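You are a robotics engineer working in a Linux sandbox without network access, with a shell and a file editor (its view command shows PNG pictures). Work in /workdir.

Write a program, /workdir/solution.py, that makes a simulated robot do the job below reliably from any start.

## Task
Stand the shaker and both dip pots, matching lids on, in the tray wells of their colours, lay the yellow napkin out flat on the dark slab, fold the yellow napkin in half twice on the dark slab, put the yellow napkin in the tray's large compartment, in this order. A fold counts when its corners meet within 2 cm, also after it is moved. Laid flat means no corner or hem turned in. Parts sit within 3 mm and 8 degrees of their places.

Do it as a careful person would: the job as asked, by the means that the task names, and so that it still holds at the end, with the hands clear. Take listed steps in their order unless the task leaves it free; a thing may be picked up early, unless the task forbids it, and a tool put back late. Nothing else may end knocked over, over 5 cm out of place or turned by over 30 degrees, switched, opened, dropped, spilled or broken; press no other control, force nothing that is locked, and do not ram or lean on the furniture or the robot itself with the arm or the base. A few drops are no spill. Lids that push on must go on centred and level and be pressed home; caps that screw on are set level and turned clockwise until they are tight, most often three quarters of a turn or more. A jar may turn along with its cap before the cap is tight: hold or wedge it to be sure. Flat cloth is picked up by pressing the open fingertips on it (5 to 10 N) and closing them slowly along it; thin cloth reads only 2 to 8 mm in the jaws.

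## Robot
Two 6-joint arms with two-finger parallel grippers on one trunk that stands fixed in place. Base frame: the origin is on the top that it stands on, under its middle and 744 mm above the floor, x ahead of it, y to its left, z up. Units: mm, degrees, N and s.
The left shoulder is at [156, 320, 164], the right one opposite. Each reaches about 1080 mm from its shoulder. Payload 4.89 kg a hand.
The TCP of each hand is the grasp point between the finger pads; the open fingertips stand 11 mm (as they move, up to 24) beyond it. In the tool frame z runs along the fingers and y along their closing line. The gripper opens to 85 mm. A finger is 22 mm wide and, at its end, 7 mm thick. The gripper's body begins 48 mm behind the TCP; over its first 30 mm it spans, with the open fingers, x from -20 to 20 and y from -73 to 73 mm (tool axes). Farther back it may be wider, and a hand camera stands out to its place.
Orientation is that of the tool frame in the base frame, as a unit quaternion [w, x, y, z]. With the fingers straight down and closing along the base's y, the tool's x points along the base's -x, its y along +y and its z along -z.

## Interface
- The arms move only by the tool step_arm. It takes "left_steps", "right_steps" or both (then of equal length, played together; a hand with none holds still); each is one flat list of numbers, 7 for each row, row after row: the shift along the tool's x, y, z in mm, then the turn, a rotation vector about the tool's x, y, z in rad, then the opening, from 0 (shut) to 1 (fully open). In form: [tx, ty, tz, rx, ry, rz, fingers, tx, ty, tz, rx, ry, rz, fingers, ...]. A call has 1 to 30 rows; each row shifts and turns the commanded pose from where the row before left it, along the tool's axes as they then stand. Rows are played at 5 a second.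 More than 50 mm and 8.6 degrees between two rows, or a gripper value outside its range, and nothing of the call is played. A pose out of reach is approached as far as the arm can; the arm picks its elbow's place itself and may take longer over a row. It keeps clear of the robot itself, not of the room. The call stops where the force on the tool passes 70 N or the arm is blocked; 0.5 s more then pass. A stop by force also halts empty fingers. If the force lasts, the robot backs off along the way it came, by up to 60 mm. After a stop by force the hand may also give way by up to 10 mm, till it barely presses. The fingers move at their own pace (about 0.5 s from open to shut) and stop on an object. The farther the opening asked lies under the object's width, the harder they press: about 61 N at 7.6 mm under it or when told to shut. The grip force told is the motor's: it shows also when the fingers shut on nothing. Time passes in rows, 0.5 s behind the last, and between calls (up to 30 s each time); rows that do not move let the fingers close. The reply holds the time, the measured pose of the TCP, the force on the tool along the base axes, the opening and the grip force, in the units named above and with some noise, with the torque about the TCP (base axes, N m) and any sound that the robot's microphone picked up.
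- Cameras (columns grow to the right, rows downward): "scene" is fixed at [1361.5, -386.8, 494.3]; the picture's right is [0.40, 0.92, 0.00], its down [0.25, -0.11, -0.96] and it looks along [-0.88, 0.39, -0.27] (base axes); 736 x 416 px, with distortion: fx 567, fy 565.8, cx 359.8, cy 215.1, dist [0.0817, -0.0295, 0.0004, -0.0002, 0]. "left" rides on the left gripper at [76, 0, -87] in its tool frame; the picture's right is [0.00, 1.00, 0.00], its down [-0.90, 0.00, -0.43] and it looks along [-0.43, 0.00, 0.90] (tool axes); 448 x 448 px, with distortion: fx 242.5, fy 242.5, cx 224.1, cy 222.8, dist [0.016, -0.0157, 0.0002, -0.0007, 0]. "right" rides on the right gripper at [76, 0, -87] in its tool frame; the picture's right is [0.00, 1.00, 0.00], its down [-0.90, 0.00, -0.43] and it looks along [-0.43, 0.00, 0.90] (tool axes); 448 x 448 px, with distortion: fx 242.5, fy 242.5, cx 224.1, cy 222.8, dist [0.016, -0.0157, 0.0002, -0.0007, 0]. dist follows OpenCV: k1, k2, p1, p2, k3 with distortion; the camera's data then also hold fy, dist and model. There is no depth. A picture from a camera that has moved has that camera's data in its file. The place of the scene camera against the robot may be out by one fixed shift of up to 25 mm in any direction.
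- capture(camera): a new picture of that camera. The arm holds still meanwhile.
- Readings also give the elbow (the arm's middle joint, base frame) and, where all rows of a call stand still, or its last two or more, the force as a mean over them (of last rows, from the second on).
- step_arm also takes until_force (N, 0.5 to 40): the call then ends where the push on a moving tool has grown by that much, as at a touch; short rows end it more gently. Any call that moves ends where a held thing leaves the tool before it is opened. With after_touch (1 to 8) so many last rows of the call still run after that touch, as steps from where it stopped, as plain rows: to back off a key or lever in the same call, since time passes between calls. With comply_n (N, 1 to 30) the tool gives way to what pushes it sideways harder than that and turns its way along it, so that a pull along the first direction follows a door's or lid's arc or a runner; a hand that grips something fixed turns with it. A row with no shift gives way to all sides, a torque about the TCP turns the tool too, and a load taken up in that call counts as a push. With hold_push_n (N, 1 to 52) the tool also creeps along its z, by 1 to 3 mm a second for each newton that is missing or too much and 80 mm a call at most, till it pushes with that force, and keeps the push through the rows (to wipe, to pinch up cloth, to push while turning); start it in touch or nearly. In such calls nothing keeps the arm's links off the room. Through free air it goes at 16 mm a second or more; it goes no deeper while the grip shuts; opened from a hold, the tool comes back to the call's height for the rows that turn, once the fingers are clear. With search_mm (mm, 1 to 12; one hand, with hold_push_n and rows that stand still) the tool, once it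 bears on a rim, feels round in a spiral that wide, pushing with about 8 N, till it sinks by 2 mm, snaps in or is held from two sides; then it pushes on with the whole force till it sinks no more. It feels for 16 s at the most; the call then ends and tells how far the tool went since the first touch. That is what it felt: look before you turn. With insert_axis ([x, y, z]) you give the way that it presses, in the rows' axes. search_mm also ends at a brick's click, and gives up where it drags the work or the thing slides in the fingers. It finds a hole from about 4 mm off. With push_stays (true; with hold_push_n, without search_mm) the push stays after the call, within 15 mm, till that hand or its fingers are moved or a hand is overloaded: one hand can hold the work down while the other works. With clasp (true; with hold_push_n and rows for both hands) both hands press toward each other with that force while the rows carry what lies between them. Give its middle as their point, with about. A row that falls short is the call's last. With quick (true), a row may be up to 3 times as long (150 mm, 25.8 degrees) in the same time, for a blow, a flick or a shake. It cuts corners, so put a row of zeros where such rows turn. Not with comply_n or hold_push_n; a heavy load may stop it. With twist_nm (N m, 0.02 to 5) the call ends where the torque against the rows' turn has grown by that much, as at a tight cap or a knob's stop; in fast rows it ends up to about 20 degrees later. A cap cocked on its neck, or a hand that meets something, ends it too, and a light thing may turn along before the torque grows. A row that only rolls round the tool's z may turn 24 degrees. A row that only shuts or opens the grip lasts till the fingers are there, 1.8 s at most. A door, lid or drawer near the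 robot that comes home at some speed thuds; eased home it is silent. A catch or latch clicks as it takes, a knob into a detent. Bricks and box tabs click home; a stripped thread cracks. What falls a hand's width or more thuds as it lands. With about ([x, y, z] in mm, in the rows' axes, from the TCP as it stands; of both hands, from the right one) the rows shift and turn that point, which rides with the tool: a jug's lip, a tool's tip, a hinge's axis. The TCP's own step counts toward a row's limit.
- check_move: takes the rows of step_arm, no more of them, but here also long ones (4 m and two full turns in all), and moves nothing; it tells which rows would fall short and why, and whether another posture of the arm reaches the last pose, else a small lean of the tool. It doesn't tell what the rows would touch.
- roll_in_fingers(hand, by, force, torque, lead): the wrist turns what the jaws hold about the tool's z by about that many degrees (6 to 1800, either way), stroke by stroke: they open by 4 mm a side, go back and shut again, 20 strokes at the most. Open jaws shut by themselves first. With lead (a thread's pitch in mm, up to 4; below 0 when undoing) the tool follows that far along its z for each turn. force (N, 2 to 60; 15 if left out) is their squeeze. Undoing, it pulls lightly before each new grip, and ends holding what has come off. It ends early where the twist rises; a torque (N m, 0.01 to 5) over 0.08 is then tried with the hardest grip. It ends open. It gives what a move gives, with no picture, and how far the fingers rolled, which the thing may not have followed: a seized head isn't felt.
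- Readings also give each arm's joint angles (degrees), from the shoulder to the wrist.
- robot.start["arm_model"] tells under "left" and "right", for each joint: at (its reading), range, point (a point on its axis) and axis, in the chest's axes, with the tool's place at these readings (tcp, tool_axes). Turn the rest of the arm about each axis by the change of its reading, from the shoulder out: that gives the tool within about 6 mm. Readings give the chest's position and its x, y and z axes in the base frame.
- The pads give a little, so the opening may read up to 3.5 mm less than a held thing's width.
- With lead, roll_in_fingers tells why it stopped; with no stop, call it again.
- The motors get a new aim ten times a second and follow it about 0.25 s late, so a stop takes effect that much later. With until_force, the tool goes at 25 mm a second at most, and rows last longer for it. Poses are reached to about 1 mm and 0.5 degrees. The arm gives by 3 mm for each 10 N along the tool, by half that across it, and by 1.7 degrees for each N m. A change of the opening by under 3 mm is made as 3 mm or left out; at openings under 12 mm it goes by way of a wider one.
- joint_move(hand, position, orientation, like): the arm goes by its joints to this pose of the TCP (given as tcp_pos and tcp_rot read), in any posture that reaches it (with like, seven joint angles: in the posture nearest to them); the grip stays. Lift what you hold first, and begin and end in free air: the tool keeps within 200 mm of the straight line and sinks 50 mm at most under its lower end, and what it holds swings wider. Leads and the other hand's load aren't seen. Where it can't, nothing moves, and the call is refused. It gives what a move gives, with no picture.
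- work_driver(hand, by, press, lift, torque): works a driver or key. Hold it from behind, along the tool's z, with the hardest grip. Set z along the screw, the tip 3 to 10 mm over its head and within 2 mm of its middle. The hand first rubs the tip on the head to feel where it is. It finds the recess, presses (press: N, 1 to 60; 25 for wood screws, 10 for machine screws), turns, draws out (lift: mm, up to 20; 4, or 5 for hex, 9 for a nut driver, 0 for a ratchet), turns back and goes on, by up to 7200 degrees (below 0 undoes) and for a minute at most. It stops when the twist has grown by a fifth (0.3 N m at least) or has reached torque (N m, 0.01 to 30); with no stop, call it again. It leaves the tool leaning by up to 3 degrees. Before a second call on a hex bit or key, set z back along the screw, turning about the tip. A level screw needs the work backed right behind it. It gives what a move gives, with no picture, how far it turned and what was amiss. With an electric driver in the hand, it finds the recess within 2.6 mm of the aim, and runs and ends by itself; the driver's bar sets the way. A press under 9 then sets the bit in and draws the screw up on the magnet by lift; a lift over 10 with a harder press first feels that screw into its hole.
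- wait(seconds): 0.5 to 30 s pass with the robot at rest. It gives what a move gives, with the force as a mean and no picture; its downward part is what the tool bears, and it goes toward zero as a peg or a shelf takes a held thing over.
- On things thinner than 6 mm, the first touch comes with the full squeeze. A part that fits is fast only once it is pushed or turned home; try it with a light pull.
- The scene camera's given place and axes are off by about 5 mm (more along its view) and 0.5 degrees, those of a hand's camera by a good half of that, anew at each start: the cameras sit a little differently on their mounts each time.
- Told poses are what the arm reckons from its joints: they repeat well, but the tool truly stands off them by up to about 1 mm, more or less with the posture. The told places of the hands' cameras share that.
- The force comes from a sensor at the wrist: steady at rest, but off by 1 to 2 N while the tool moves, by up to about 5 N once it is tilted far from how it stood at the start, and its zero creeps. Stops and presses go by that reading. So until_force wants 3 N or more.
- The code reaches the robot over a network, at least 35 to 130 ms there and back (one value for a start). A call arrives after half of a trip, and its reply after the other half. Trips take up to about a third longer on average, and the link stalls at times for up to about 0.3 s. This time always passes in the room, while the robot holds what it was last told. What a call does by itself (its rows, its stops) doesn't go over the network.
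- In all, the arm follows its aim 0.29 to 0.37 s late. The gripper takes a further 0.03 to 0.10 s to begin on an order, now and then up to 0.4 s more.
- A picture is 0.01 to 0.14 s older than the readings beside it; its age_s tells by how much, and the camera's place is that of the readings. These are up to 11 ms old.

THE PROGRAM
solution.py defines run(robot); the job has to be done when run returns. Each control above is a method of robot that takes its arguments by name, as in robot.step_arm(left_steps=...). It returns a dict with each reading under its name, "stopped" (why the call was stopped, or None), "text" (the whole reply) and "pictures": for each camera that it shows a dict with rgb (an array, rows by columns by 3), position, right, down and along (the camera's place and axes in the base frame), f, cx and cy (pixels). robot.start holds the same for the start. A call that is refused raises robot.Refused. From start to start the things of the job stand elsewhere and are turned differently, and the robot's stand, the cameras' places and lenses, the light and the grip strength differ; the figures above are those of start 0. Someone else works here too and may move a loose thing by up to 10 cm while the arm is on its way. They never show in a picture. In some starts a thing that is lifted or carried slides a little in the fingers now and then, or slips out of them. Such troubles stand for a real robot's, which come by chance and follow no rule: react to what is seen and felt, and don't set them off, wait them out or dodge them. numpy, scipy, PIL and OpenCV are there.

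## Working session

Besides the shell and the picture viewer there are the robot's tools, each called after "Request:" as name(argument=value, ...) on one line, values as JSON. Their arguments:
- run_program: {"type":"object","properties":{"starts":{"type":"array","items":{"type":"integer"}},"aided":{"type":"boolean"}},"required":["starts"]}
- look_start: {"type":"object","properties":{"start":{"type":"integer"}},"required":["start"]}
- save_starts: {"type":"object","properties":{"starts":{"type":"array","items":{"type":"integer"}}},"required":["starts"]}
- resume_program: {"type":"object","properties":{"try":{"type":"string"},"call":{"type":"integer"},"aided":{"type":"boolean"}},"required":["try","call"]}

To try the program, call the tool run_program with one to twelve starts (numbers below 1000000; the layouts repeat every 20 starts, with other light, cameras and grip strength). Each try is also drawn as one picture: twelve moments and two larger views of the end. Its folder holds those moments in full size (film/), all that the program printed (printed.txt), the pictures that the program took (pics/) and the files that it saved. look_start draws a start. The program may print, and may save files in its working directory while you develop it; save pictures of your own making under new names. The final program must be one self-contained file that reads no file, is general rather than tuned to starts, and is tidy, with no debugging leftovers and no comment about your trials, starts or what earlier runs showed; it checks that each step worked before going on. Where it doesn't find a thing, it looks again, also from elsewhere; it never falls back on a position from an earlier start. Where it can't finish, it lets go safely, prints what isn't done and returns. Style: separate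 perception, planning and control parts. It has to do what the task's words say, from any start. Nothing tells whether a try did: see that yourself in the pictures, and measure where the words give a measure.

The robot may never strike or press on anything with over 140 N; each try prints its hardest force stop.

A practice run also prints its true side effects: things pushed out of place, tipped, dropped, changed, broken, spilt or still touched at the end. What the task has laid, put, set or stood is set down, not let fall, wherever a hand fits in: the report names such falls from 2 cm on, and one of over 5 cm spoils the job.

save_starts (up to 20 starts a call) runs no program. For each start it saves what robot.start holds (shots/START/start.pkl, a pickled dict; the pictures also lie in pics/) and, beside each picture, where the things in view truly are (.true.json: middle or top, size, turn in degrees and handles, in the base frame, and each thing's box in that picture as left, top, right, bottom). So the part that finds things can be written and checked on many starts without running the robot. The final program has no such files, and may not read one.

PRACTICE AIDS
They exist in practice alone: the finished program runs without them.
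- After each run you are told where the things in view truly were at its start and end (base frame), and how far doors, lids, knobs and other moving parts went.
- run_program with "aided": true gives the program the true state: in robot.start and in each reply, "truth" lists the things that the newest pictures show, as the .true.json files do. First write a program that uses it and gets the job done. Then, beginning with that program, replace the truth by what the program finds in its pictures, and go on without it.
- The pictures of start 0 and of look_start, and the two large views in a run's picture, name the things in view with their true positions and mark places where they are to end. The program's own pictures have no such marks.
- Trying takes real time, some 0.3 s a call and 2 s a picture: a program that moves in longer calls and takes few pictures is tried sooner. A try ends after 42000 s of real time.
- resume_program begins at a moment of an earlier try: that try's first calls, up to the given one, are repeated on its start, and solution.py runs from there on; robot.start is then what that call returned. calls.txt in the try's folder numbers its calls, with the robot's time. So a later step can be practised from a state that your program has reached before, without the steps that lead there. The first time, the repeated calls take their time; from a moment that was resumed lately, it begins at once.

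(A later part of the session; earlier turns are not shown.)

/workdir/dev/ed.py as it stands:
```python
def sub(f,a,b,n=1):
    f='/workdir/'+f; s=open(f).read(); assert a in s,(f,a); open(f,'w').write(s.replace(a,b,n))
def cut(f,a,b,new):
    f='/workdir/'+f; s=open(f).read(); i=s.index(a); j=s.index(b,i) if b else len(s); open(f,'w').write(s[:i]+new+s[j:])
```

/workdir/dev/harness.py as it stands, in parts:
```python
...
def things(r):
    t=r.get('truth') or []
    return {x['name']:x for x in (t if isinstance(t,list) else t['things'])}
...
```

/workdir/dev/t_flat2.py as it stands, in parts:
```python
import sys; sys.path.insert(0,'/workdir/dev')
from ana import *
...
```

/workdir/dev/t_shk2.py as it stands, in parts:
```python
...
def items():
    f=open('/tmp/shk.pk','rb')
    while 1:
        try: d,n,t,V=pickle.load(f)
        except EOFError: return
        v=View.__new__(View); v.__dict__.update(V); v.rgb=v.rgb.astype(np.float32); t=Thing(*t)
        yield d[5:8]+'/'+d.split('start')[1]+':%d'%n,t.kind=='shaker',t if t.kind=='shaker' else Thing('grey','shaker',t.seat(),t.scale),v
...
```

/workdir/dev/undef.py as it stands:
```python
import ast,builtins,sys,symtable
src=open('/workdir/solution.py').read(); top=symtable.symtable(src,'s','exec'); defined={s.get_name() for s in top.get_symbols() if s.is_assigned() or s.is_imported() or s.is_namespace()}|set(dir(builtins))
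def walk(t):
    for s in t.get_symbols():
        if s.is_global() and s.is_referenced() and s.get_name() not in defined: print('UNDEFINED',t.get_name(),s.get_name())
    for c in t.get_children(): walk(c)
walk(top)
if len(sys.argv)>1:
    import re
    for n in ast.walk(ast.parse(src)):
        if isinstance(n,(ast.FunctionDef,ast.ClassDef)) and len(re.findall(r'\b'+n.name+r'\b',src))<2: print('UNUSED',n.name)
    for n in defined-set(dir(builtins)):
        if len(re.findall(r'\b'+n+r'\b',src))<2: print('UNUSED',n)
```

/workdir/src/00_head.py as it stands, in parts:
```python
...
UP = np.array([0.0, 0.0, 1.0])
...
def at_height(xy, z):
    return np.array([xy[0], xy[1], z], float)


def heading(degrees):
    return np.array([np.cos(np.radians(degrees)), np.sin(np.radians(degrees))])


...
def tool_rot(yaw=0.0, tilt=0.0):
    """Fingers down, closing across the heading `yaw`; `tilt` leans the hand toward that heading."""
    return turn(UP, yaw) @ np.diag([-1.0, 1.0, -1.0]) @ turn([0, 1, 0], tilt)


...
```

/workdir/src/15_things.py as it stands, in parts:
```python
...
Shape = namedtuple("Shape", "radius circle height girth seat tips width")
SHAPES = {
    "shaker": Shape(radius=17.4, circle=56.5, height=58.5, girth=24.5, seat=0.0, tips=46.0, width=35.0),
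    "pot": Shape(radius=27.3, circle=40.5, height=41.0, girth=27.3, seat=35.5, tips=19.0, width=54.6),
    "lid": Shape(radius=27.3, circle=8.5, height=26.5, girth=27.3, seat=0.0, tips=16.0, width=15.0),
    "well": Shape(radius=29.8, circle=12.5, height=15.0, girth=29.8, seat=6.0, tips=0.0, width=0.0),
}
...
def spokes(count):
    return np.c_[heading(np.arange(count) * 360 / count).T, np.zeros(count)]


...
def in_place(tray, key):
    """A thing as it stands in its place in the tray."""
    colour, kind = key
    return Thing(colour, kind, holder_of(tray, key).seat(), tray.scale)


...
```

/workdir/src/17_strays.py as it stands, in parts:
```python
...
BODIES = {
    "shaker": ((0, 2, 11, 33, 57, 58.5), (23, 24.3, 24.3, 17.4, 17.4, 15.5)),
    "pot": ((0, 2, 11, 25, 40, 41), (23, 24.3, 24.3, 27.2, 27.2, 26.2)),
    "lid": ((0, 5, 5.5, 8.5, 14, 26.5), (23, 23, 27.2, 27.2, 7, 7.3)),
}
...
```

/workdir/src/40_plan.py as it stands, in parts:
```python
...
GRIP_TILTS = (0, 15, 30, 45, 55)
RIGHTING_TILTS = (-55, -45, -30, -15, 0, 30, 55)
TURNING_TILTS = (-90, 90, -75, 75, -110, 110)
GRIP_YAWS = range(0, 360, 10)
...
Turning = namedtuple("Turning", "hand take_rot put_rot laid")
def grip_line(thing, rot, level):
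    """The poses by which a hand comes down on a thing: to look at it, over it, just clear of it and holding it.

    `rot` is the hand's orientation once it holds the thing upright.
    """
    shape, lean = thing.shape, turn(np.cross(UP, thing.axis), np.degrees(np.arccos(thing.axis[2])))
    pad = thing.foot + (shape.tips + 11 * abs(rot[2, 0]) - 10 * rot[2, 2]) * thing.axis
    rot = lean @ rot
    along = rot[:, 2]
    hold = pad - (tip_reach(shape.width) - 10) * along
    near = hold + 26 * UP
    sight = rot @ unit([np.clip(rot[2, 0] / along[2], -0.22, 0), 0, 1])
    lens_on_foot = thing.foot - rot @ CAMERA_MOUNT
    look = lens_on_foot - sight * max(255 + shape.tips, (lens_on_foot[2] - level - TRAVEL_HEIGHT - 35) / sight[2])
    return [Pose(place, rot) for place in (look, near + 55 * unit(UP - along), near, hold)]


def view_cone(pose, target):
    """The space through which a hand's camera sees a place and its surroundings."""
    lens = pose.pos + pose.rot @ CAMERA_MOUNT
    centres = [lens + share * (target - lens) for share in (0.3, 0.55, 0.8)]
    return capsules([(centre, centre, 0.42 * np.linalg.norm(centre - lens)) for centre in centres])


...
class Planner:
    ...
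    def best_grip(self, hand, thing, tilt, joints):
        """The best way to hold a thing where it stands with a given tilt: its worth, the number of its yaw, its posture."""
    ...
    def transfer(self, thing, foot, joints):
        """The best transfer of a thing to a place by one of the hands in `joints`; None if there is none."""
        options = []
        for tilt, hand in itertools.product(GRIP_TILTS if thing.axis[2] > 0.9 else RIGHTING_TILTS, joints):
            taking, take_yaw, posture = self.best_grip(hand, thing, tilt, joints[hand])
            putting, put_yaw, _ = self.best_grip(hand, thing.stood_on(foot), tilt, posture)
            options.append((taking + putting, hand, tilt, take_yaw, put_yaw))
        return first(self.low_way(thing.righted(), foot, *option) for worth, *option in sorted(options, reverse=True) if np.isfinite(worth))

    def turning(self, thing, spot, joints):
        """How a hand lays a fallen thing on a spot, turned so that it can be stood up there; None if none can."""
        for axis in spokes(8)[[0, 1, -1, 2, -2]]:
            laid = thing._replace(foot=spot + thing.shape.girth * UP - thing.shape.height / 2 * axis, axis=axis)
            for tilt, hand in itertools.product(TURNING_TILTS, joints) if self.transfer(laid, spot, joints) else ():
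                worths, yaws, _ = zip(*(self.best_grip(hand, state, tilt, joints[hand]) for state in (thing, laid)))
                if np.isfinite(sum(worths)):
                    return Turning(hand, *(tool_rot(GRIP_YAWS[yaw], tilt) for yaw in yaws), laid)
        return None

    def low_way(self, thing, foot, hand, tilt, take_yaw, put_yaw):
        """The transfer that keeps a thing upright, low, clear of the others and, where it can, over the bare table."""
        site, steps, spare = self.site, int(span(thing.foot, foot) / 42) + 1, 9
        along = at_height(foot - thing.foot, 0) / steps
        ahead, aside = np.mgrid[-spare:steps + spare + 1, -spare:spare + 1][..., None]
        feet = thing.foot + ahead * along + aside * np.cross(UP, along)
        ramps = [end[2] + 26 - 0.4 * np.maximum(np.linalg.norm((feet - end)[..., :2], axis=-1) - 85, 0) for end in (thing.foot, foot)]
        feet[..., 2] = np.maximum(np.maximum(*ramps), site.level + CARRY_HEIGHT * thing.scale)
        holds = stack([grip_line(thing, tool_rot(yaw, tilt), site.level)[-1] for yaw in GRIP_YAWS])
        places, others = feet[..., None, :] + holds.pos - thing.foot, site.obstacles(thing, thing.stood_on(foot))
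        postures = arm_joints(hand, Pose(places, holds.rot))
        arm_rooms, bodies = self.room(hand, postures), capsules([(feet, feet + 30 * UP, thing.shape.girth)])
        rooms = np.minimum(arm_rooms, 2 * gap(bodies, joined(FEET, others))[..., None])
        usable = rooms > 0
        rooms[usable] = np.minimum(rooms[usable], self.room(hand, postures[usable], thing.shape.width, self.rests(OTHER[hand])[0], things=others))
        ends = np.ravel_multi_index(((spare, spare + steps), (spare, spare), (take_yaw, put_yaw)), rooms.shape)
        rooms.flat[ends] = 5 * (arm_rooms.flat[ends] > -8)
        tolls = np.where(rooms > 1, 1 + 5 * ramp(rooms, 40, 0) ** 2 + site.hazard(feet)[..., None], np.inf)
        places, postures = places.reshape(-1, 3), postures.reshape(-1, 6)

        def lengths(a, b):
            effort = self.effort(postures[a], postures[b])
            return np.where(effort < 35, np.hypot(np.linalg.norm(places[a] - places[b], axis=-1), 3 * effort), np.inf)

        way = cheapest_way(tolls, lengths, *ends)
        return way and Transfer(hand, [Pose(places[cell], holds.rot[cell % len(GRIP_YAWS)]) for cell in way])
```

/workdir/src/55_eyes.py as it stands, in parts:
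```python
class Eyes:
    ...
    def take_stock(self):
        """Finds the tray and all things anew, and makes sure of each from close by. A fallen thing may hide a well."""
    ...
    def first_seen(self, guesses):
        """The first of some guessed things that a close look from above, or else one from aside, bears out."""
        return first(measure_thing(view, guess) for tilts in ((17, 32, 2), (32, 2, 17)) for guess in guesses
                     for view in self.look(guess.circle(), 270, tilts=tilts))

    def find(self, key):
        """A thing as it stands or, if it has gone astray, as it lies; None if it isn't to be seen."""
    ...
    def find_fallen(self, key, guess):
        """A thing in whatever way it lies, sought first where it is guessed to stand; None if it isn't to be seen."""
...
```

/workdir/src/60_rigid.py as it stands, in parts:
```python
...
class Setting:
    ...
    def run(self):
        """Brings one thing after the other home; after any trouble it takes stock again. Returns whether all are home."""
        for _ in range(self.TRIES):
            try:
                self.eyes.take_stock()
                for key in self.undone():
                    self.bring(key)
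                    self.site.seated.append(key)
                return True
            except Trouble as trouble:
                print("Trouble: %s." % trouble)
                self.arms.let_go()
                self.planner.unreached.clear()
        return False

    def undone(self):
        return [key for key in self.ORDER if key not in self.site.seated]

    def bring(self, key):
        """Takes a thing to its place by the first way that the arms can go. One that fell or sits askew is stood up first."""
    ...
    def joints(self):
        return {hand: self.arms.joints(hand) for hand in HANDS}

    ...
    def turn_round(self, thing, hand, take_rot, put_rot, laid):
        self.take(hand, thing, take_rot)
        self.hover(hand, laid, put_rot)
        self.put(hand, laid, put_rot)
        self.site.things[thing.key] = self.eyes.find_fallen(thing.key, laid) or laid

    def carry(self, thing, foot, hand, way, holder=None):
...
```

```bash
cd /workdir; cat src/55_eyes.py; sed -n 1,135p src/15_things.py
```

```text
class Eyes:
    """Takes the hand cameras to where they are needed, and keeps the site up to date with what they show."""

    CALIBRATION_VIEWS = ((-90, 400, 17), (0, 430, 40), (90, 400, 17), (180, 330, 5))  # yaw, distance, tilt
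    THINGS = (("red", "pot"), ("green", "pot"), ("red", "lid"), ("green", "lid"), ("grey", "shaker"))

    def __init__(self, arms):
        self.arms, self.planner, self.site = arms, arms.planner, arms.planner.site
        self.mounts = {hand: np.zeros(6) for hand in HANDS}
        self.whites = {hand: 1.0 for hand in HANDS}
        self.overviews = []

    def view(self, hand):
        own, other = (arm_shape(side, self.arms.joints(side))[1] for side in (hand, OTHER[hand]))
        return View(self.arms.picture(hand), self.mounts[hand], self.whites[hand], joined(part(own, ARM), other, TRUNK))

    def aim_at(self, target, distance, hands=None, yaws=range(0, 360, 20), tilts=(17, 32, 2), sight=17):
        """Brings a camera to look at a place, from above if it can. Returns its hand, or None."""
        hands = hands or (HANDS if target[1] > 150 else HANDS[::-1])
        for tilt, hand, _ in itertools.product(tilts, hands, range(2)):
            rots = np.array([tool_rot(yaw, tilt) for yaw in yaws])
            pose = self.planner.view_pose(hand, np.asarray(target, float), distance, self.arms.joints(hand), rots, sight)
            if pose is not None:
                try:
                    self.arms.travel({hand: pose}, cone=view_cone(pose, target))
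                    return hand
                except NoWay:
                    continue
        return None

    def look(self, target, distance, **how):
        """A view of a place, in a list that is empty if no camera gets there."""
        hand = self.aim_at(target, distance, **how)
        return [self.view(hand)] if hand else []

    def _assume_wall(self, normal):
        """Till the table's end has been seen, the room is taken to end where the left arm does."""
        links = arm_shape("left", self.arms.joints("left"))[1]
        self.site.wall = normal, (np.maximum(links.starts @ normal, links.ends @ normal) + links.radii).max() + 18

    def _slab_pictures(self, hand, slab):
        """Pictures of the whole slab from all sides, and close ones of its front corners."""
        for yaw, distance, tilt in self.CALIBRATION_VIEWS:
            if self.aim_at(slab.centre, distance, [hand], MIRROR[hand][1] * (yaw + np.arange(-40, 41, 20)), (tilt, 17)):
                yield self.arms.picture(hand)
        for left in (0.65, -0.65):
            if self.aim_at(slab.centre + slab.half * slab.axes() @ [0.8, left, 0], 280, [hand], slab.yaw + np.arange(-40, 41, 20)):
                yield self.arms.picture(hand)

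    def find_bearings(self):
        """Finds the slab, and by its edges the table's height and how the cameras truly sit."""
        self._assume_wall(np.array([0.0, 1.0, 0.0]))
        slab = first(find_slab(view) for side in (-40, 140, -200) for view in self.look((320, side, 0), 520))
        if slab is None:
            raise Trouble("the dark slab isn't to be seen")
        self.site.slab = slab
        self._assume_wall(slab.axes()[:, 1])
        pictures = [(hand, picture) for hand in HANDS[::-1] for picture in self._slab_pictures(hand, slab)]
        self.site.slab, self.mounts = calibrate(pictures, slab)
        self.site.level = self.site.slab.centre[2]
        views = {hand: [View(picture, self.mounts[hand]) for side, picture in pictures if side == hand] for hand in HANDS}
        self.whites = {hand: table_white(views[hand], self.site.slab) if views[hand] else 1.0 for hand in HANDS}
        self.site.brink = find_brink(views["left"] + views["right"], self.site.slab)
        if self.site.brink is None:
            raise Trouble("the table's front edge isn't to be seen")

    def survey(self):
        """Looks over the whole table, each time from other places, and finds its end."""
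        slab, self.overviews = self.site.slab, []
        for ahead, left in ((0, 430), (-200, 130), (20, -130), (-200, -350), (60, -450)):
            target = slab.centre + slab.axes() @ at_height((ahead, left) + self.planner.random.uniform(-30, 30, 2), 0)
            self.overviews += self.look(target, 500)
        self.site.wall = find_wall(self.overviews, slab) or self.site.wall
        self.site.bare = bare_reach(self.overviews, self.site.grid())

    def take_stock(self):
        """Finds the tray and all things anew, and makes sure of each from close by. A fallen thing may hide a well."""
        self.survey()
        site = self.site
        pattern = site.tray or tray_from_wells(site.level * UP, at_height((2 * WELL_PITCH, 0), site.level), 90)
        guess = find_tray(self.overviews, site.grid(), pattern, ["well", "pot", "lid"] if site.tray else ["well"])
        likely = guess and (not site.tray or span(guess.compartment.centre, site.tray.compartment.centre) < 160)
        tray = self.see_tray(guess) if likely else None
        if not (tray or site.astray):
            raise Trouble("the tray isn't to be seen")
        site.tray = tray or site.tray
        tops = {key[0]: in_place(site.tray, key) for key in site.seated}
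        full = [colour for colour, top in tops.items() if self.first_seen([top])]
        site.seated = [key for key in site.seated if key[0] in full]
        site.things = {key: in_place(site.tray, key) for key in site.seated}
        for key in sorted(self.THINGS, key=lambda key: key in site.astray):
            found = site.things.get(key) or self.find(key)
            if found:
                site.things[key] = found

    def first_seen(self, guesses):
        """The first of some guessed things that a close look from above, or else one from aside, bears out."""
        return first(measure_thing(view, guess) for tilts in ((17, 32, 2), (32, 2, 17)) for guess in guesses
                     for view in self.look(guess.circle(), 270, tilts=tilts))

    def find(self, key):
        """A thing as it stands or, if it has gone astray, as it lies; None if it isn't to be seen."""
        site, grid = self.site, self.site.grid()
        guesses = likely_things(self.overviews, grid, site.free_room(grid) < 20, *key, site.tray.scale)
        standing = self.first_seen([guess.stood_on(site.ground(guess.foot)) for guess in guesses] + [in_place(site.tray, key)])
        found = self.find_fallen(key, standing) or standing if key in site.astray else standing
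        if standing and np.linalg.norm(found.foot - standing.foot) < 5:
            site.astray.discard(key)
            return standing
        site.astray.add(key)
        return found

    def find_fallen(self, key, guess):
        """A thing in whatever way it lies, sought first where it is guessed to stand; None if it isn't to be seen."""
        site, grid, pattern = self.site, self.site.grid(), in_place(self.site.tray, key)
        places = likely_fallen(self.overviews, grid, site.free_room(grid, wells=False) < 0, pattern)
        best, least = None, 0.42
        for place in [guess.middle(), *places] if guess else places:
            views = [view for yaw in (0, 120, 240)
                     for view in self.look(place, 270, yaws=yaw + np.arange(-40, 41, 20), tilts=(-12, 47))]
            if len(views) > 1:
                thing, score = fit_fallen(views, pattern, place)
                room_before, room_now = site.free_room(np.array([place, thing.middle()]), wells=False)
                if score > least and room_now > min(room_before, 0) - 12:
                    best, least = thing, score
            if least > 0.6:
                break
        return best

    def see_tray(self, guess):
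        return first(measure_tray(view, guess) for view in self.look(guess.wells["grey"].foot, 290))

    def check_tray(self):
        """Finds the tray anew unless it is seen to stand where it did."""
        known, seen = self.site.tray, self.see_tray(self.site.tray)
        if seen is None or max(span(well.foot, known.wells[colour].foot) for colour, well in seen.wells.items()) > 6:
            self.take_stock()

    def see_napkin(self, place, reach):
        """The napkin from above, which is thought to lie within a reach of a place; else it is sought farther."""
        site, views = self.site, []
        squarely = site.slab.yaw + np.add.outer((0, 90, 180, 270), (-15, 0, 15)).ravel()
        for distance, off in ((max(2.35 * reach, 280), 0), (520, 0), (520, 130), (520, 130), (520, 200)):
            target = site.ground(place[:2] + off * heading(self.planner.random.uniform(0, 360)))
            views += (self.look(target, distance, yaws=squarely, tilts=(8, 20), sight=8)
                      or self.look(target, distance, tilts=(8, 20, 32), sight=8))
            grid = level_grid(place, 600, 1.0, site.ground(place)[2] + 3)
            napkin = views and find_napkin(views, grid, site.on_tray(grid))
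            if napkin:
                return napkin
        raise Trouble("the napkin isn't to be seen")


# ======================================================================================
# Perception: the tray and the round things
# ======================================================================================

# Each round thing is known by one level circle on it: the shaker's cap, a pot's rim, a lid's edge, a well's ring.
# These are the proportions of the set; its size is measured on the tray. `seat` is the height at which
# what goes into or onto it comes to stand, `tips` and `width` tell where the fingers hold it.
Shape = namedtuple("Shape", "radius circle height girth seat tips width")
SHAPES = {
    "shaker": Shape(radius=17.4, circle=56.5, height=58.5, girth=24.5, seat=0.0, tips=46.0, width=35.0),
    "pot": Shape(radius=27.3, circle=40.5, height=41.0, girth=27.3, seat=35.5, tips=19.0, width=54.6),
    "lid": Shape(radius=27.3, circle=8.5, height=26.5, girth=27.3, seat=0.0, tips=16.0, width=15.0),
    "well": Shape(radius=29.8, circle=12.5, height=15.0, girth=29.8, seat=6.0, tips=0.0, width=0.0),
}
WELL_COLOURS = ("red", "grey", "green")
WELL_PITCH, WELLS_TO_COMPARTMENT, COMPARTMENT_HALF, CAP_HOLE_PITCH = 74.5, 158.0, 110.0, 7.3

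Tray = namedtuple("Tray", "wells compartment scale")


class Thing(namedtuple("Thing", "colour kind foot scale axis", defaults=[UP])):
    """A round thing with the middle of its bottom at `foot`; its axis points up unless it has fallen over."""

    @property
    def key(self):
        return self.colour, self.kind

    @property
    def shape(self):
        return Shape(*(self.scale * np.array(SHAPES[self.kind])))

    def circle(self):
        return self.foot + self.shape.circle * UP

    def seat(self):
        return self.foot + self.shape.seat * UP

    def middle(self):
        return self.foot + self.shape.height / 2 * self.axis

    def stood_on(self, foot):
        return self._replace(foot=foot, axis=UP)

    def righted(self):
        """The thing turned upright about the place where fingers hold it."""
        return self.stood_on(self.foot + self.shape.tips * (self.axis - UP))


def spokes(count):
    return np.c_[heading(np.arange(count) * 360 / count).T, np.zeros(count)]


def roundness(colours, radii):
    """For each cell and radius (in cells): how much of a circle round it shows as an edge, and how much is in view."""
    tones = cv2.GaussianBlur(tone(colours), (3, 3), 0.7)
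    dx, dy = np.gradient(tones, axis=(0, 1))
    power = (dx * dx + dy * dy).sum(-1) + 0.002
    edges = [np.nan_to_num(field.sum(-1) / power) for field in (dx * dx - dy * dy, 2 * dx * dy)]
    reach = int(max(radii)) + 3
    x, y = np.mgrid[-reach:reach + 1, -reach:reach + 1]
    doubled, found = 2 * np.arctan2(y, x), []
    for radius in radii:
        ring = np.exp(-((np.hypot(x, y) - radius) / 0.8) ** 2)
        ring /= ring.sum()
        found.append(cv2.filter2D(edges[0], -1, ring * np.cos(doubled)) + cv2.filter2D(edges[1], -1, ring * np.sin(doubled)))
    return np.array(found), cv2.filter2D(np.isfinite(power).astype(np.float32), -1, ring)


def disc(radius):
    return np.uint8(np.hypot(*np.mgrid[-int(radius):int(radius) + 1, -int(radius):int(radius) + 1]) <= radius)


def disc_mean(values, radius):
    return cv2.filter2D(np.nan_to_num(values).astype(np.float32), -1, disc(radius) / disc(radius).sum())


def circle_scores(views, grid, radius, colour, sizes=(0.97, 1.03)):
    """How well all views agree on a circle of about this radius, filled with this colour, at each place of a grid."""
    cell = grid[1, 0, 0] - grid[0, 0, 0]
    total, weight = 0.0, 0.35
    for view in views:
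        colours = view.colours(grid)
        rounds, shown = roundness(colours, radius / cell * np.array(sizes))
        filled = ramp(disc_mean(tint(colours, colour), 0.9 * radius / cell), 0.15, 0.7)
        total, weight = total + (0.15 * shown + 0.85 * rounds) * filled, weight + shown
    return (total / weight).max(0)


def dark_body_scores(views, grid, radius):
    """How surely the slanted views show a dark body standing on each place of a grid."""
    total, weight = 0.1, 0.2
    for view in views:
        sight = view.origin - grid
        colours = view.colours(grid + 0.8 * radius * (UP + unit(sight * [1, 1, 0])))
        light = colours.mean(-1)
        trust = ramp(np.hypot(sight[..., 0], sight[..., 1]) / sight[..., 2], 0.15, 0.4) * np.isfinite(light)
        dark = ramp(light / view.white_level(), 0.7, 0.45) * tint(colours, "grey")
        total, weight = total + trust * np.nan_to_num(dark), weight + trust
    return total / weight


def peaks(scores, grid, apart, count):
    """The best places of a score map with their scores, best first."""
    scores, found = scores.copy(), []
    for _ in range(count):
        cell = np.unravel_index(scores.argmax(), scores.shape)
        found.append((grid[cell], scores[cell]))
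        scores[np.linalg.norm(grid - grid[cell], axis=-1) < apart] = -1
    return found


def centre_of_rings(view, centre, radius):
    """The place near a guess round which a rim looks most alike in all directions."""
    rim = (np.arange(0.8 * radius, 1.13 * radius, 0.5)[:, None, None] * spokes(60)).reshape(-1, 3)
    for reach, step in ((4.8, 0.8), (0.8, 0.2)):
        centres = level_grid(centre, reach, step, centre[2]).reshape(-1, 3)
        tones = tone(view.colours(centres[:, None] + rim)).reshape(len(centres), -1, 60, 3)
        steps = np.nan_to_num(tones[:, 2:] - tones[:, :-2])
        steps /= np.linalg.norm(steps, axis=-1, keepdims=True) + 0.3
        centre = centres[(steps.mean(2) ** 2).sum((1, 2)).argmax()]
    return centre


def likely_things(views, grid, barred, colour, kind, scale):
    """Where on a grid a thing may stand, the likeliest place first. `barred` marks the cells where it can't."""
    shape = Thing(colour, kind, None, scale).shape
    scores = circle_scores(views, grid + shape.circle * UP, shape.radius, colour)
    if kind == "shaker":
        scores += circle_scores(views, grid + 6 * UP, shape.girth, colour)
        scores *= dark_body_scores(views, grid, shape.girth) / 2
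    return [Thing(colour, kind, place, scale) for place, score in peaks(scores * ~barred, grid, 40, 3) if score > 0.25]
```

```bash
cd /workdir; sed -n 135,325p src/15_things.py
```

```text
def measure_thing(view, thing, reach=14.0):
    """The thing as a close view from above shows it, within `reach` of where it is thought to be; None if it isn't there."""
    centre = cap_centre(view, thing, reach) if thing.kind == "shaker" else None
    if centre is None:
        centre = rim_centre(view, thing, reach)
    return None if centre is None else thing._replace(foot=at_height(centre, thing.foot[2]))


def rim_centre(view, thing, reach):
    """The middle of a thing, known by its round rim and its colours."""
    grid = level_grid(thing.foot, reach + 45, 1.2, thing.circle()[2])
    near = np.linalg.norm(grid - thing.circle(), axis=-1) < reach
    (centre, score), = peaks(circle_scores([view], grid, thing.shape.radius, thing.colour, (0.96, 1.0, 1.04)) * near, grid, 1, 1)
    centre = centre_of_rings(view, centre, thing.shape.radius)
    return centre if score > 0.42 and kind_by_rim(view, centre, thing.shape.radius, thing.colour) == thing.kind else None


def cap_centre(view, shaker, reach):
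    """The middle of the shaker's cap, known by its seven holes."""
    grid = level_grid(shaker.foot, reach + 12, 0.5, shaker.foot[2] + shaker.shape.height)
    light = tone(view.colours(grid)).mean(-1)
    specks = np.nan_to_num(cv2.GaussianBlur(light, (17, 17), 4) - cv2.GaussianBlur(light, (5, 5), 1))
    patch, fits = level_grid((0, 0), 10.5, 0.5, 0)[:, :, None], []
    for yaw in range(0, 60, 6):
        holes = np.vstack([np.zeros(3), CAP_HOLE_PITCH * shaker.scale * spokes(6) @ turn(UP, yaw)])
        pattern = np.exp(-((patch - holes) ** 2).sum(-1) / 2.9).sum(-1)
        fits.append(cv2.filter2D(specks, -1, (pattern - pattern.mean()) / pattern.std() / pattern.size))
    scores = np.max(fits, axis=0) / np.sqrt(cv2.blur(specks ** 2, pattern.shape) + 1e-5)
    (centre, score), = peaks(scores * (np.linalg.norm((grid - shaker.foot)[..., :2], axis=-1) < reach), grid, 1, 1)
    return centre if score > 0.58 else None


def sits_level(view, lid):
    """Whether a lid's knob stands over its middle; the more slanted the view, the less it can tell."""
    top, sight = lid.foot + (lid.shape.height - 1) * UP, unit(view.origin - lid.foot)
    return span(centre_of_rings(view, top, lid.shape.width / 2), top) < max(1.3, 14 * span(sight, UP))


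def kind_by_rim(view, centre, radius, colour):
    """A well has a wooden ring; a pot's rim is lighter than its inside; a lid is all alike; the shaker's cap may glare."""
    inner, rim = np.nan_to_num(view.colours(centre + radius * np.array([0.7, 0.93])[:, None, None] * spokes(36))) + 1
    if tint(rim, "wood").mean() > tint(rim, colour).mean():
        return "well"
    if tint(rim, colour).mean() < 0.4:
        return None
    if colour == "grey":
        return "shaker" if np.median(inner) > 0.8 * view.white_level() else None
    return "pot" if np.median(inner.max(-1) / rim.max(-1)) < 0.85 else "lid"


def find_tray(views, grid, pattern, kinds):
    """The tray, known by the `kinds` of things on top at its outer wells and by the wooden floor beside them."""
    level = grid[0, 0, 2]
    wood = np.nan_to_num(np.fmax.reduce([tint(view.colours(grid), "wood") for view in views]))

    def places_of(colour):
        scores = [circle_scores(views, grid + (top.circle()[2] - level) * UP,
                                top.shape.radius * (0.85 if top.kind == "well" else 1.0), colour, (0.92, 1.0, 1.08))
                  for top in pile_at(pattern, colour) if top.kind in kinds]
        return peaks(np.max(scores, axis=0), grid, 30, 5)

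    best, least = None, 0.3
    for (red, red_score), (green, green_score), side in itertools.product(places_of("red"), places_of("green"), (-90, 90)):
        tray = tray_from_wells(red, green, side)
        floor = np.vstack([tray.compartment._replace(half=half).outline(5)[0] for half in (40, 90)])
        cells = (floor - grid[0, 0])[:, :2] / (grid[1, 0, 0] - grid[0, 0, 0])
        score = min(red_score, green_score) * ndimage.map_coordinates(wood, cells.T, order=1).mean()
        if 0.85 < tray.scale < 1.18 and score > least:
            best, least = tray, score
    return best


def tray_from_wells(red, green, side):
    """The tray whose outer wells stand at these places, with the compartment to one side (degrees) of their row."""
    scale, middle, yaw = span(red, green) / (2 * WELL_PITCH), (red + green) / 2, bearing(green - red) + side
    wells = {colour: Thing(colour, "well", foot, scale) for colour, foot in zip(WELL_COLOURS, (red, middle, green))}
    centre = wells["grey"].seat() + at_height(heading(yaw), 0) * WELLS_TO_COMPARTMENT * scale
    return Tray(wells, Square(centre, yaw, COMPARTMENT_HALF * scale), scale)


def in_place(tray, key):
    """A thing as it stands in its place in the tray."""
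    colour, kind = key
    return Thing(colour, kind, holder_of(tray, key).seat(), tray.scale)


def holder_of(tray, key):
    """The well that a thing goes into, or the pot that a lid goes onto."""
    colour, kind = key
    return in_place(tray, (colour, "pot")) if kind == "lid" else tray.wells[colour]


def pile_at(tray, colour):
    """An outer well with all that belongs in it, from the top down."""
    return [in_place(tray, (colour, "lid")), in_place(tray, (colour, "pot")), tray.wells[colour]]


def measure_tray(view, tray):
    """The tray as a close view of its wells shows it; None if they aren't there."""
    tops = [first(measure_thing(view, thing) for thing in pile_at(tray, colour)) for colour in ("red", "green")]
    if not all(tops):
        return None
    red, green = (at_height(top.foot, tray.wells["grey"].foot[2]) for top in tops)
    return tray_from_wells(red, green, 90 * np.sign(wrap(tray.compartment.yaw - bearing(green - red))))


class Site:
    """What is known of the table and the things on it."""

    CELL = 2.5

    def __init__(self):
        self.level = 0.0
        self.slab = None
        self.brink = None
        self.wall = None
        self.bare = None  # for each cell of the grid, how far the bare table reaches round it
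        self.tray = None
        self.things = {}
        self.seated = []
        self.astray = set()  # things that may have fallen: they haven't been seen to stand since they were last sought or gripped

    def grid(self):
        """The part of the table's level that the arms can work on."""
        return level_grid((250, 0), (430, 760), self.CELL, self.level)

    def ground(self, place):
        """The place on the table, or on the tray's floor, under a place."""
        compartment = self.tray.compartment
        return at_height(place, compartment.centre[2] if compartment.beyond(place) < 0 else self.level)

    def over_table(self, places):
        """How far places lie over the table, or beyond its front edge."""
        beyond = (places - self.slab.centre) @ self.slab.axes()[:, 0] - self.brink if self.brink else -np.inf
        over = places[..., 2] - self.level
        return np.where(np.minimum(over, beyond) > 0, np.hypot(over, beyond), np.maximum(over, beyond))

    def over_background(self, places):
        """How far places lie from the space behind the table and to its right, where furniture may stand."""
        if self.slab is None:
            return np.maximum(places[..., 2] - 280, places[..., 0] + 130)
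        ahead, left, up = np.moveaxis((places - self.slab.centre) @ self.slab.axes(), -1, 0)
        return np.maximum(up - 280, np.minimum(ahead + 2.15 * self.slab.half, left + 3.2 * self.slab.half))

    def hazard(self, places):
        """How bad it is if a thing falls onto places: not at all on the bare table, most near its edge."""
        cells = np.moveaxis(places[..., :2] - self.grid()[0, 0, :2], -1, 0) / self.CELL
        to_brink = self.brink - (places - self.slab.centre) @ self.slab.axes()[:, 0]
        return 4 * ramp(ndimage.map_coordinates(self.bare, cells, order=1), 50, 20) + 6 * ramp(to_brink, 90, 40) + 20 * (to_brink < 20)

    def on_tray(self, places):
        compartment = self.tray.compartment
        wells = compartment._replace(centre=(compartment.centre + self.tray.wells["grey"].foot) / 2)
        return np.minimum(compartment.beyond(places), wells.beyond(places) - 10) < 14

    def tray_rims(self):
        """The tray's walls as capsules."""
        centre, half = at_height(self.tray.compartment.centre, self.level + 12), self.tray.compartment.half + 7
        to_wells = at_height(self.tray.wells["grey"].foot - centre, 0)
        across = half * np.cross(UP, unit(to_wells))
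        bars = [centre - half * unit(to_wells), centre + half * unit(to_wells), centre + 1.27 * to_wells]
        return capsules([*((bar - across, bar + across, 8) for bar in bars),
                         *((bars[0] + side, bars[2] + side, 8) for side in (across, -across))])

    def obstacles(self, *apart_from):
        """The things as capsules, leaving out some of them and what these stand on."""
        things = [thing for thing in self.things.values()
                  if all(thing.key != other.key and span(thing.foot, other.foot) > 15 for other in apart_from)]
        return capsules([(thing.foot, thing.foot + (thing.shape.height - 0.7 * thing.shape.girth) * UP, thing.shape.girth)
                         for thing in things]) if things else None

    def free_room(self, places, wells=True):
        """How far places on the table lie from the robot's feet, the things and perhaps the wells."""
        things = [*self.things.values(), *(self.tray.wells.values() if wells else ())]
        discs = [(np.zeros(2), 50), *((SHOULDER * mirror, 75) for mirror in MIRROR.values()),
                 *((thing.foot, thing.shape.girth) for thing in things)]
        return np.min([np.linalg.norm(places[..., :2] - centre[:2], axis=-1) - radius for centre, radius in discs], axis=0)


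def bare_reach(views, grid):
    """For each cell of a grid, how far it is to the nearest thing on the table. Each view hides other parts of the table."""
    bare = np.nan_to_num(np.fmax.reduce([tint(view.colours(grid), "grey") for view in views])) > 0.5
    return (grid[1, 0, 0] - grid[0, 0, 0]) * ndimage.distance_transform_edt(ndimage.binary_closing(bare))


def bare_spots(view, site):
    """Places on the slab with nothing near them, the freest first."""
    grid = level_grid(site.slab.centre, 1.45 * site.slab.half, 4.0, site.level)
    room = np.min([bare_reach([view], grid), 25 - site.slab.beyond(grid), site.free_room(grid)], axis=0)
    return [place for place, free in peaks(room, grid, 70, 5) if free > 45]
```

```bash
cd /workdir; cat dev/drop.py dev/e48.py dev/w.py; cat dev/mk.sh
```

```text
NM={('grey','shaker'):'pepper shaker',('red','pot'):'salsa pot',('green','pot'):'guacamole pot',('red','lid'):'salsa pot lid',('green','lid'):'guacamole pot lid'}
class Dropping(Setting):
    TRIES=14; ON_TRAY=.75; HIGH=0; SKIP=()
    def __init__(s,eyes):
        Setting.__init__(s,eyes); s.dropped=set(); s.rng=np.random.default_rng(startno()); move=s.arms.move; stock=eyes.take_stock; s.way=None
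        def mv(*st,**k):
            way,s.way=s.way,None
            if way is None: return move(*st,**k)
            h=next(iter(st[0])); on=[i for i,p in enumerate(way) if i and s.site.on_tray(p.pos)]; i=s.rng.choice(on if on and s.rng.random()<s.ON_TRAY else range(1,len(way)))
            p=shifted(between(way[i-1],way[i],s.rng.random()),s.HIGH*UP); move(*st[:i-1],{h:p},{h:(shifted(p,.7*(way[i].pos-way[i-1].pos)),s.arms.width(h)+8)},**k); raise Trouble('let fall')
        def st():
            stock(); T=s.arms.robot.truth
            for k in s.dropped-set(s.site.seated):
                t=T[NM[k]]; f=s.site.things.get(k); c=s.site.tray.compartment
                print('DROP',*k,'cap',s.arms.robot.npic,'tilt',t['tilt'],'z',round(t['centre'][2]-s.site.level-SHAPES[k[1]].height*s.site.tray.scale/2),'at',np.round((t['centre']-c.centre)@c.axes())[:2],'found',f and (round(float(np.linalg.norm(f.middle()-t['centre'])),1),round(np.degrees(np.arccos(f.axis[2])))),'astray'*(k in s.site.astray))
        s.arms.move=mv; eyes.take_stock=st
    def take(s,hand,thing,rot,way=()):
        t=Setting.take(s,hand,thing,rot,way)
        if not way: print('put TURN',hand,round(np.degrees(np.arctan2(rot[2,0],-rot[2,2]))))
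        if t.key not in s.dropped and t.key not in s.SKIP: s.dropped.add(t.key); s.way=way
        return t
class VA(TightStow): pass
class VB(Stow): pass
class VC(Stow): BRUSH,DIP,DRAG=80,24,10
class VE(Stow):
    def laying(s):
        L=Stow.laying(s); return [np.add(L[0],[0,0,20,0,0,0,0]),*L[2:]]
class VF(Stow): BRUSH,DIP,DRAG=125,45,14
class D48(LabDraping):
    def watch(s,m):
        a=s.arms; P=a.planner; (h,hold),=m.holds.items(); o=OTHER[h]; work=arm_joints(h,m.poses([*m.carrying()[-1:],*m.laying(),*m.leaving(),*m.rising()],hold)); L=arm_shape(h,work)[1]; end=arm_shape(h,work[-4])[1]
        for tilt,dist in itertools.product((47,-12,60,-25,70),(400,500,600)):
            rots=np.array([tool_rot(y,tilt) for y in range(0,360,15)]); lens=m.lay.centre-dist*rots@turn([0,1,0],-17)@UP; Q=arm_joints(o,Pose(lens-rots@CAMERA_MOUNT,rots)); ok=P.room(o,Q,travelling=True)>5
            for q,l in sorted(zip(Q[ok],lens[ok]),key=lambda x:P.effort(x[0],a.joints(o))):
                own=arm_shape(o,q)[1]; ray=capsules([(l,m.lay.centre-at_height(50*heading(m.lay.yaw),0),25)])
                if mutual_room(L,own).min()>30 and gap(ray,end)>0 and gap(ray,part(own,ARM))>0 and gap(ray,TRUNK)>0 and gap(own,capsules([(p[:3],p[:3]-100*UP,110) for p in np.array([m.carrying()[-1],*m.laying()])]))>0 and a._swing(o,q): return o
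        return h
    def carry(s,m):
        if type(m) is not Stow: return LabDraping.carry(s,m)
        if not s.scoop(m): return False
        a=s.arms; s.follow(m.stations(m.carrying()),30); cam=s.watch(m); V=[VA,VB,VC,VE,VF]; hang=m.grasp.hang; k=startno(); out=[]
        for i in range(20):
            v=V[(i+k)%5](*m); lay=v.stations(v.laying()); s.follow(v.stations(v.carrying()[-1:]),30); s.follow(lay[:1]*4+lay,v.PACE); a.picture(cam)
            t=a.robot.truth['yellow napkin']; n=type(v).__name__[1]; print('tag',a.robot.npic,'lab',n,t['lies_open']); out.append('%s%d'%(n,100*t['lies_open']+.5))
            if s.empty(m): break
            if i<19: peel=(.95,1.2)[(i+1)//5%2]; s.follow(v.stations([v.over_end(-peel*25,25,lean=v.leans[0]),v.over_end(-peel*hang,hang,lean=v.leans[0]),v.over_end(-hang,hang+100,lean=v.leans[0])]),30)
        print('LAB',cam in m.holds,*out); return True
class F48(LabFolding):
    LOOKS=13
    def after(s,was,st,nap):
        if s.n>s.LOOKS or s.draping.rec.get('kind') in('Stow','TightStow') and s.draping.rec.get('held'): raise Stop
def main(robot):
    eyes=prepare(robot); k=startno()//20%12
    if not MOCK:
        del eyes.THINGS; Dropping.SKIP=[('green','pot'),('red','pot'),('red','lid'),('green','lid')][:4-k%2]; Dropping.TRIES=6; Dropping.ON_TRAY=.9
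        print('left',Dropping(eyes).run()); report_rigid(robot)
    F=F48(eyes,D48)
    try: print('left',F.run())
    except Stop: pass
import json
MOCK='MOCK' in os.environ
def record(**k):
    with open('rec.jsonl','a') as f: f.write(json.dumps(k,default=lambda a:np.round(a,1).tolist())+'\n')
def corners(robot):
    if MOCK: return np.array(robot.truth['dark slab']['top'])+[[160,-160,0],[160,160,0],[-160,160,0],[-160,-160,0.]]
    return np.array(robot.truth['yellow napkin']['own_corners'],float)
class Stop(Exception): pass
class LabDraping(Draping):
    def run(s,d,done):
        s.move=d; s.rec.update(kind=type(d).__name__,grasp=d.grasp._asdict(),lay=d.lay._asdict(),leans=d.leans,holds=d.holds,pinches=[],W=[]); r=Draping.run(s,d,done); s.rec['held']=r; return r
    def state(s): a=s.arms; return [(h[0],a.opening[h],a.width(h),a.squeeze(h)) for h in s.move.holds]
    def snap(s,name):
        a=s.arms
        for c in list(s.move.holds)[:1+(name=='r')]: a.picture(c); print('tag',a.robot.npic,'w%s%s'%(name,TAG(s.rec)))
        s.rec['C'+name]=corners(a.robot); s.rec['P'+name]=[a.pose(h).pos+23.7*a.pose(h).rot[:,2] for h in s.move.holds]; s.rec['F'+name]=[a.force(h) for h in s.move.holds]
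    def pinch(s,g,hands,press): Draping.pinch(s,g,hands,press); s.rec['pinches'].append(s.state())
    def scoop(s,m): r=Draping.scoop(s,m); s.rec['pinches'].append(s.state()); s.snap('r'); return r
    def follow(s,st,step,**k): Draping.follow(s,st,step,**k); s.rec['W'].append(s.state())
    def carry(s,m):
        r=Draping.carry(s,m)
        if r and m.grasp.lean: s.snap('d')
        return r
    def slide(s,m): r=Draping.slide(s,m); s.snap('d'); return r
def TAG(rec): return 'sh' if rec.get('kind')=='Flatten' else 'st' if rec.get('kind')=='Trail' else 's' if rec.get('kind')=='Spread' else ('sl','sm','a','b')[rec['stage']] if rec.get('kind')=='Slide' else ('s','f1','f2','in')[rec['stage']]
class LabFolding(Folding):
    LOOKS=11
    def __init__(s,eyes,D=LabDraping):
        Folding.__init__(s,eyes); s.r=eyes.arms.robot; s.draping=D(eyes.arms); s.draping.rec={'stage':0}; s.var={}; s.n=0
    def inspect(s):
        rec=s.draping.rec; tag=TAG(rec); was=s.stage
        if MOCK and s.n: s.eyes.see_napkin=lambda *a:s.fake(tag); s.eyes.check_tray=lambda:0
        nap=Folding.inspect(s); s.n+=1; note(s.r,tag,nap); t=s.r.truth['yellow napkin']
        record(**dict(rec,tag=tag,C1=corners(s.r),Q=nap.corners(),box=nap.box(s.site.slab.yaw),area=nap.area,open=t['lies_open'],top=t['top_z']-s.site.level,pic=s.r.npic,t=s.r.last['time'],var=s.var,side=s.side,slab=s.site.slab,brink=s.site.brink,comp=s.site.tray.compartment,creases=s.creases,outline=nap.outline[::2]),judged=s.stage)
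        s.after(was,s.stage,nap); s.draping.rec={'stage':s.stage,'C0':corners(s.r)}; return nap
    def fake(s,tag):
        l,w={'s':(160,140),'sh':(160,160),'sl':(160,140),'sm':(160,160),'f1':(80,160),'a':(160,80),'st':(100,120)}.get(tag,(80,80)); P=np.array([[l,-w],[l,w],[-l,w],[-l,-w],[l,-w]])@turn(UP,s.site.slab.yaw)[:2,:2].T+s.place[:2]
        return Napkin(np.vstack([np.linspace(a,b,int(span(a,b)),endpoint=False) for a,b in zip(P,P[1:])]))
    def after(s,was,st,nap):
        if s.n>s.LOOKS: raise Stop
        if st==s.var.get('reset') and not hasattr(s,'did'): s.did=1; s.stage=0
def prepare(robot,rigid=False):
    if MOCK:
        T=robot.truth; sl=T['dark slab']; S=np.array(sl['top'],float); site=Site(); site.level=S[2]; site.slab=Square(S,sl['yaw']+90,210); n=site.slab.axes()[:,1]; site.wall=(n,n@S+636); site.brink=233.
        tr=T['bamboo tasting tray']; sc=tr['size'][1]/322; A=turn(UP,tr['yaw']); site.tray=tray_from_wells(*[at_height(tr['centre'],S[2])+A@[k*74.5,114.4,0]*sc for k in(-1,1)],-90); site.bare=99.*~site.on_tray(site.grid()); return Eyes(Arms(robot,Planner(site)))
    eyes=start_eyes(robot)
    if rigid: print('left',Setting(eyes).run()); report_rigid(robot)
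    else: eyes.THINGS=(); eyes.take_stock()
    return eyes
#!/bin/bash
# usage: dev/mk.sh files...   builds solution.py from src (all but 90_run) + harness + files
cd /workdir; cat $(ls src/*.py | grep -v 90_) dev/harness.py "$@" > solution.py; python3 -m py_compile solution.py
python3 dev/undef.py
```

```bash
cd /workdir; cat > /tmp/e.py <<'EOF'
import sys; sys.path.insert(0,'/workdir/dev')
from ed import *
f='src/15_things.py'
sub(f,'WELL_COLOURS = (','LID_BY_EDGE = SHAPES["lid"]._replace(tips=6.5, width=54.6)\nWELL_COLOURS = (')
sub(f,'''    @property
    def shape(self):
        return Shape(*(self.scale * np.array(SHAPES[self.kind])))
''','''    @property
    def overturned(self):
        """Whether it is a lid that lies so that it is taken by its edge."""
        return self.kind == "lid" and self.axis[2] < 0.72

    @property
    def shape(self):
        return Shape(*(self.scale * np.array(LID_BY_EDGE if self.overturned else SHAPES[self.kind])))
''')
f='src/40_plan.py'
sub(f,'TURNING_TILTS = (-90, 90, -75, 75, -110, 110)','TURNING_TILTS = (-90, 90, -78, 78, -102, 102, -115, 115, -140, 140)')
sub(f,'''    pad = thing.foot + (shape.tips + 11 * abs(rot[2, 0]) - 10 * rot[2, 2]) * thing.axis
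''','''    pad = thing.foot + (shape.tips + (0 if thing.overturned else 11 * abs(rot[2, 0]) - 10 * rot[2, 2])) * thing.axis
''')
sub(f,'def view_cone(','''def ways_to_lie(thing, spot, tilt):
    """A thing as it touches the table at a spot with its axis so far from upright, for each of some headings."""
    (heights, radii), (up, aside) = thing.scale * np.array(BODIES[thing.kind]), heading(tilt)
    height, axes = spot[2] + max(radii * aside - heights * up), up * UP + aside * spokes(8)[[0, 1, -1, 2, -2, 3, -3, 4]]
    return [thing._replace(foot=at_height(spot - thing.shape.height / 2 * axis, height), axis=axis) for axis in axes]


def view_cone(''')
sub(f,'''        options = []
        for tilt, hand in itertools.product(GRIP_TILTS if thing.axis[2] > 0.9 else RIGHTING_TILTS, joints):
''','''        options, tilts = [], GRIP_TILTS if thing.axis[2] > 0.9 else () if thing.overturned else RIGHTING_TILTS
        for tilt, hand in itertools.product(tilts, joints):
''')
cut(f,'    def turning(self','    def low_way(','''    def turning(self, thing, spot, joints):
        """How a hand lays a fallen thing on a spot so that it can be stood up there, or a lid so that it tips upright."""
        def tipping(lid):
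            return self.relaying(lid, ways_to_lie(lid, spot, 46), joints)

        if thing.overturned:
            return tipping(thing) or self.relaying(thing, filter(tipping, ways_to_lie(thing, spot, 138)), joints)
        return self.relaying(thing, (laid for laid in ways_to_lie(thing, spot, 90) if self.transfer(laid, spot, joints)), joints)

    def relaying(self, thing, ways, joints):
        """How a hand takes a thing and lays it down in the first of some ways that it can; None if there is none."""
        takes = {(hand, tilt): self.best_grip(hand, thing, tilt, joints[hand]) for tilt in TURNING_TILTS for hand in joints}
        grips = [(hand, tilt, yaw) for (hand, tilt), (worth, yaw, _) in takes.items() if np.isfinite(worth)]
        for laid in ways if grips else ():
            for hand, tilt, take_yaw in grips:
                worth, put_yaw, _ = self.best_grip(hand, laid, tilt, joints[hand])
                if np.isfinite(worth):
                    return Turning(hand, *(tool_rot(GRIP_YAWS[yaw], tilt) for yaw in (take_yaw, put_yaw)), laid)
        return None

''')
f='src/60_rigid.py'
sub(f,'''        self.site.things[thing.key] = self.eyes.find_fallen(thing.key, laid) or laid
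''','''        del self.site.things[thing.key]
        self.site.things[thing.key] = self.eyes.find(thing.key, [laid]) or laid
''')
sub(f,'''        for _ in range(self.TRIES):
            try:
                self.eyes.take_stock()
                for key in self.undone():
                    self.bring(key)
                    self.site.seated.append(key)
                return True
''','''        for troubles in range(self.TRIES):
            try:
                self.eyes.take_stock()
                for key in self.undone():
                    self.bring(key)
                    self.site.seated.append(key)
                if troubles:
                    self.eyes.check_seats()
                if not self.undone():
                    return True
''')
f='src/55_eyes.py'
cut(f,'        tops = {key[0]: in_place','    def first_seen','''        if not site.astray:
            self.check_seats()
        site.things = {key: in_place(site.tray, key) for key in site.seated}
        for key in sorted(self.THINGS, key=lambda key: key in site.astray):
            found = site.things.get(key) or self.find(key)
            if found:
                site.things[key] = found

    def check_seats(self):
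        """Counts things as seated only if the topmost one in their well is seen there."""
        tops = {key[0]: in_place(self.site.tray, key) for key in self.site.seated}
        full = [colour for colour, top in tops.items() if self.first_seen([top])]
        self.site.seated = [key for key in self.site.seated if key[0] in full]

''')
EOF
python3 /tmp/e.py; grep -n "def tool_rot" -A6 src/*.py; grep -n "def first" -A4 src/00_head.py; sed -n 1,200p src/50_control.py | grep -n "def let_go" -A32
```

```text
src/00_head.py:91:def tool_rot(yaw=0.0, tilt=0.0):
src/00_head.py-92-    """Fingers down, closing across the heading `yaw`; `tilt` leans the hand toward that heading."""
src/00_head.py-93-    return turn(UP, yaw) @ np.diag([-1.0, 1.0, -1.0]) @ turn([0, 1, 0], tilt)
src/00_head.py-94-
src/00_head.py-95-
src/00_head.py-96-def leaned(rot, toward, degrees):
src/00_head.py-97-    """The orientation `rot` with the back of the hand leaned toward a level direction."""
40:def first(findings):
41-    """The first finding that isn't None, else None."""
42-    return next((finding for finding in findings if finding is not None), None)
43-
44-
141:    def let_go(self):
142-        """Sets down whatever the hands still hold, opens them and lifts them clear."""
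143-        for hand in HANDS:
144-            if self.width(hand) > max(self.opening[hand] + 3, 8):
145-                self.touch(hand, self.aim[hand].pos[2] - self.planner.site.level - 20, force=5, step=5)
146-        pinching = {hand: shifted(aim, (self.planner.site.level + 40 - aim.pos[2]) * UP)
147-                    for hand, aim in self.aim.items() if self.width(hand) < 8}
148-        if pinching:
149-            self.glide(pinching, step=5, until_force=5)
150-        self.grip({hand: min(self.width(hand) + 20, FULL_OPENING) for hand in HANDS})
151-        self.rise(*HANDS)
152-        self.grip({hand: FULL_OPENING for hand in HANDS})
153-
154-    def back_along(self, hand, path, step):
155-        """Takes a hand that has stopped on a path back to its first pose."""
156-        aim = self.aim[hand]
157-        passed = np.argmin([np.linalg.norm(pose.pos - aim.pos) + angle_between(pose.rot, aim.rot) for pose in path])
158-        self.glide(*[{hand: pose} for pose in path[:max(passed, 1)][::-1]], step=step)
159-
160-    def _swing(self, hand, goal):
161-        """Takes an arm to a posture by a clear way, and back if it falls short. Returns whether it got there."""
162-        if abs(goal - self.joints(hand)).max() < 0.05:
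163-            return True
164-        route = self.planner.route(hand, self.joints(hand), goal, self.joints(OTHER[hand]))
165-        if route is None:
166-            return False
167-        fine = np.vstack([np.linspace(a, b, int(abs(b - a).max() * 3) + 2) for a, b in zip(route, route[1:])])
168-        poses, path = [Pose(*pose) for pose in zip(*arm_shape(hand, fine)[0])], [self.aim[hand]]
169-        for pose, following in zip(poses, poses[1:]):
170-            if np.linalg.norm(following.pos - path[-1].pos) > 47 or angle_between(following.rot, path[-1].rot) > 7.9:
171-                path.append(pose)
172-        try:
173-            self.move(*[{hand: pose} for pose in path[1:] + poses[-1:] * 3], step=49)
```

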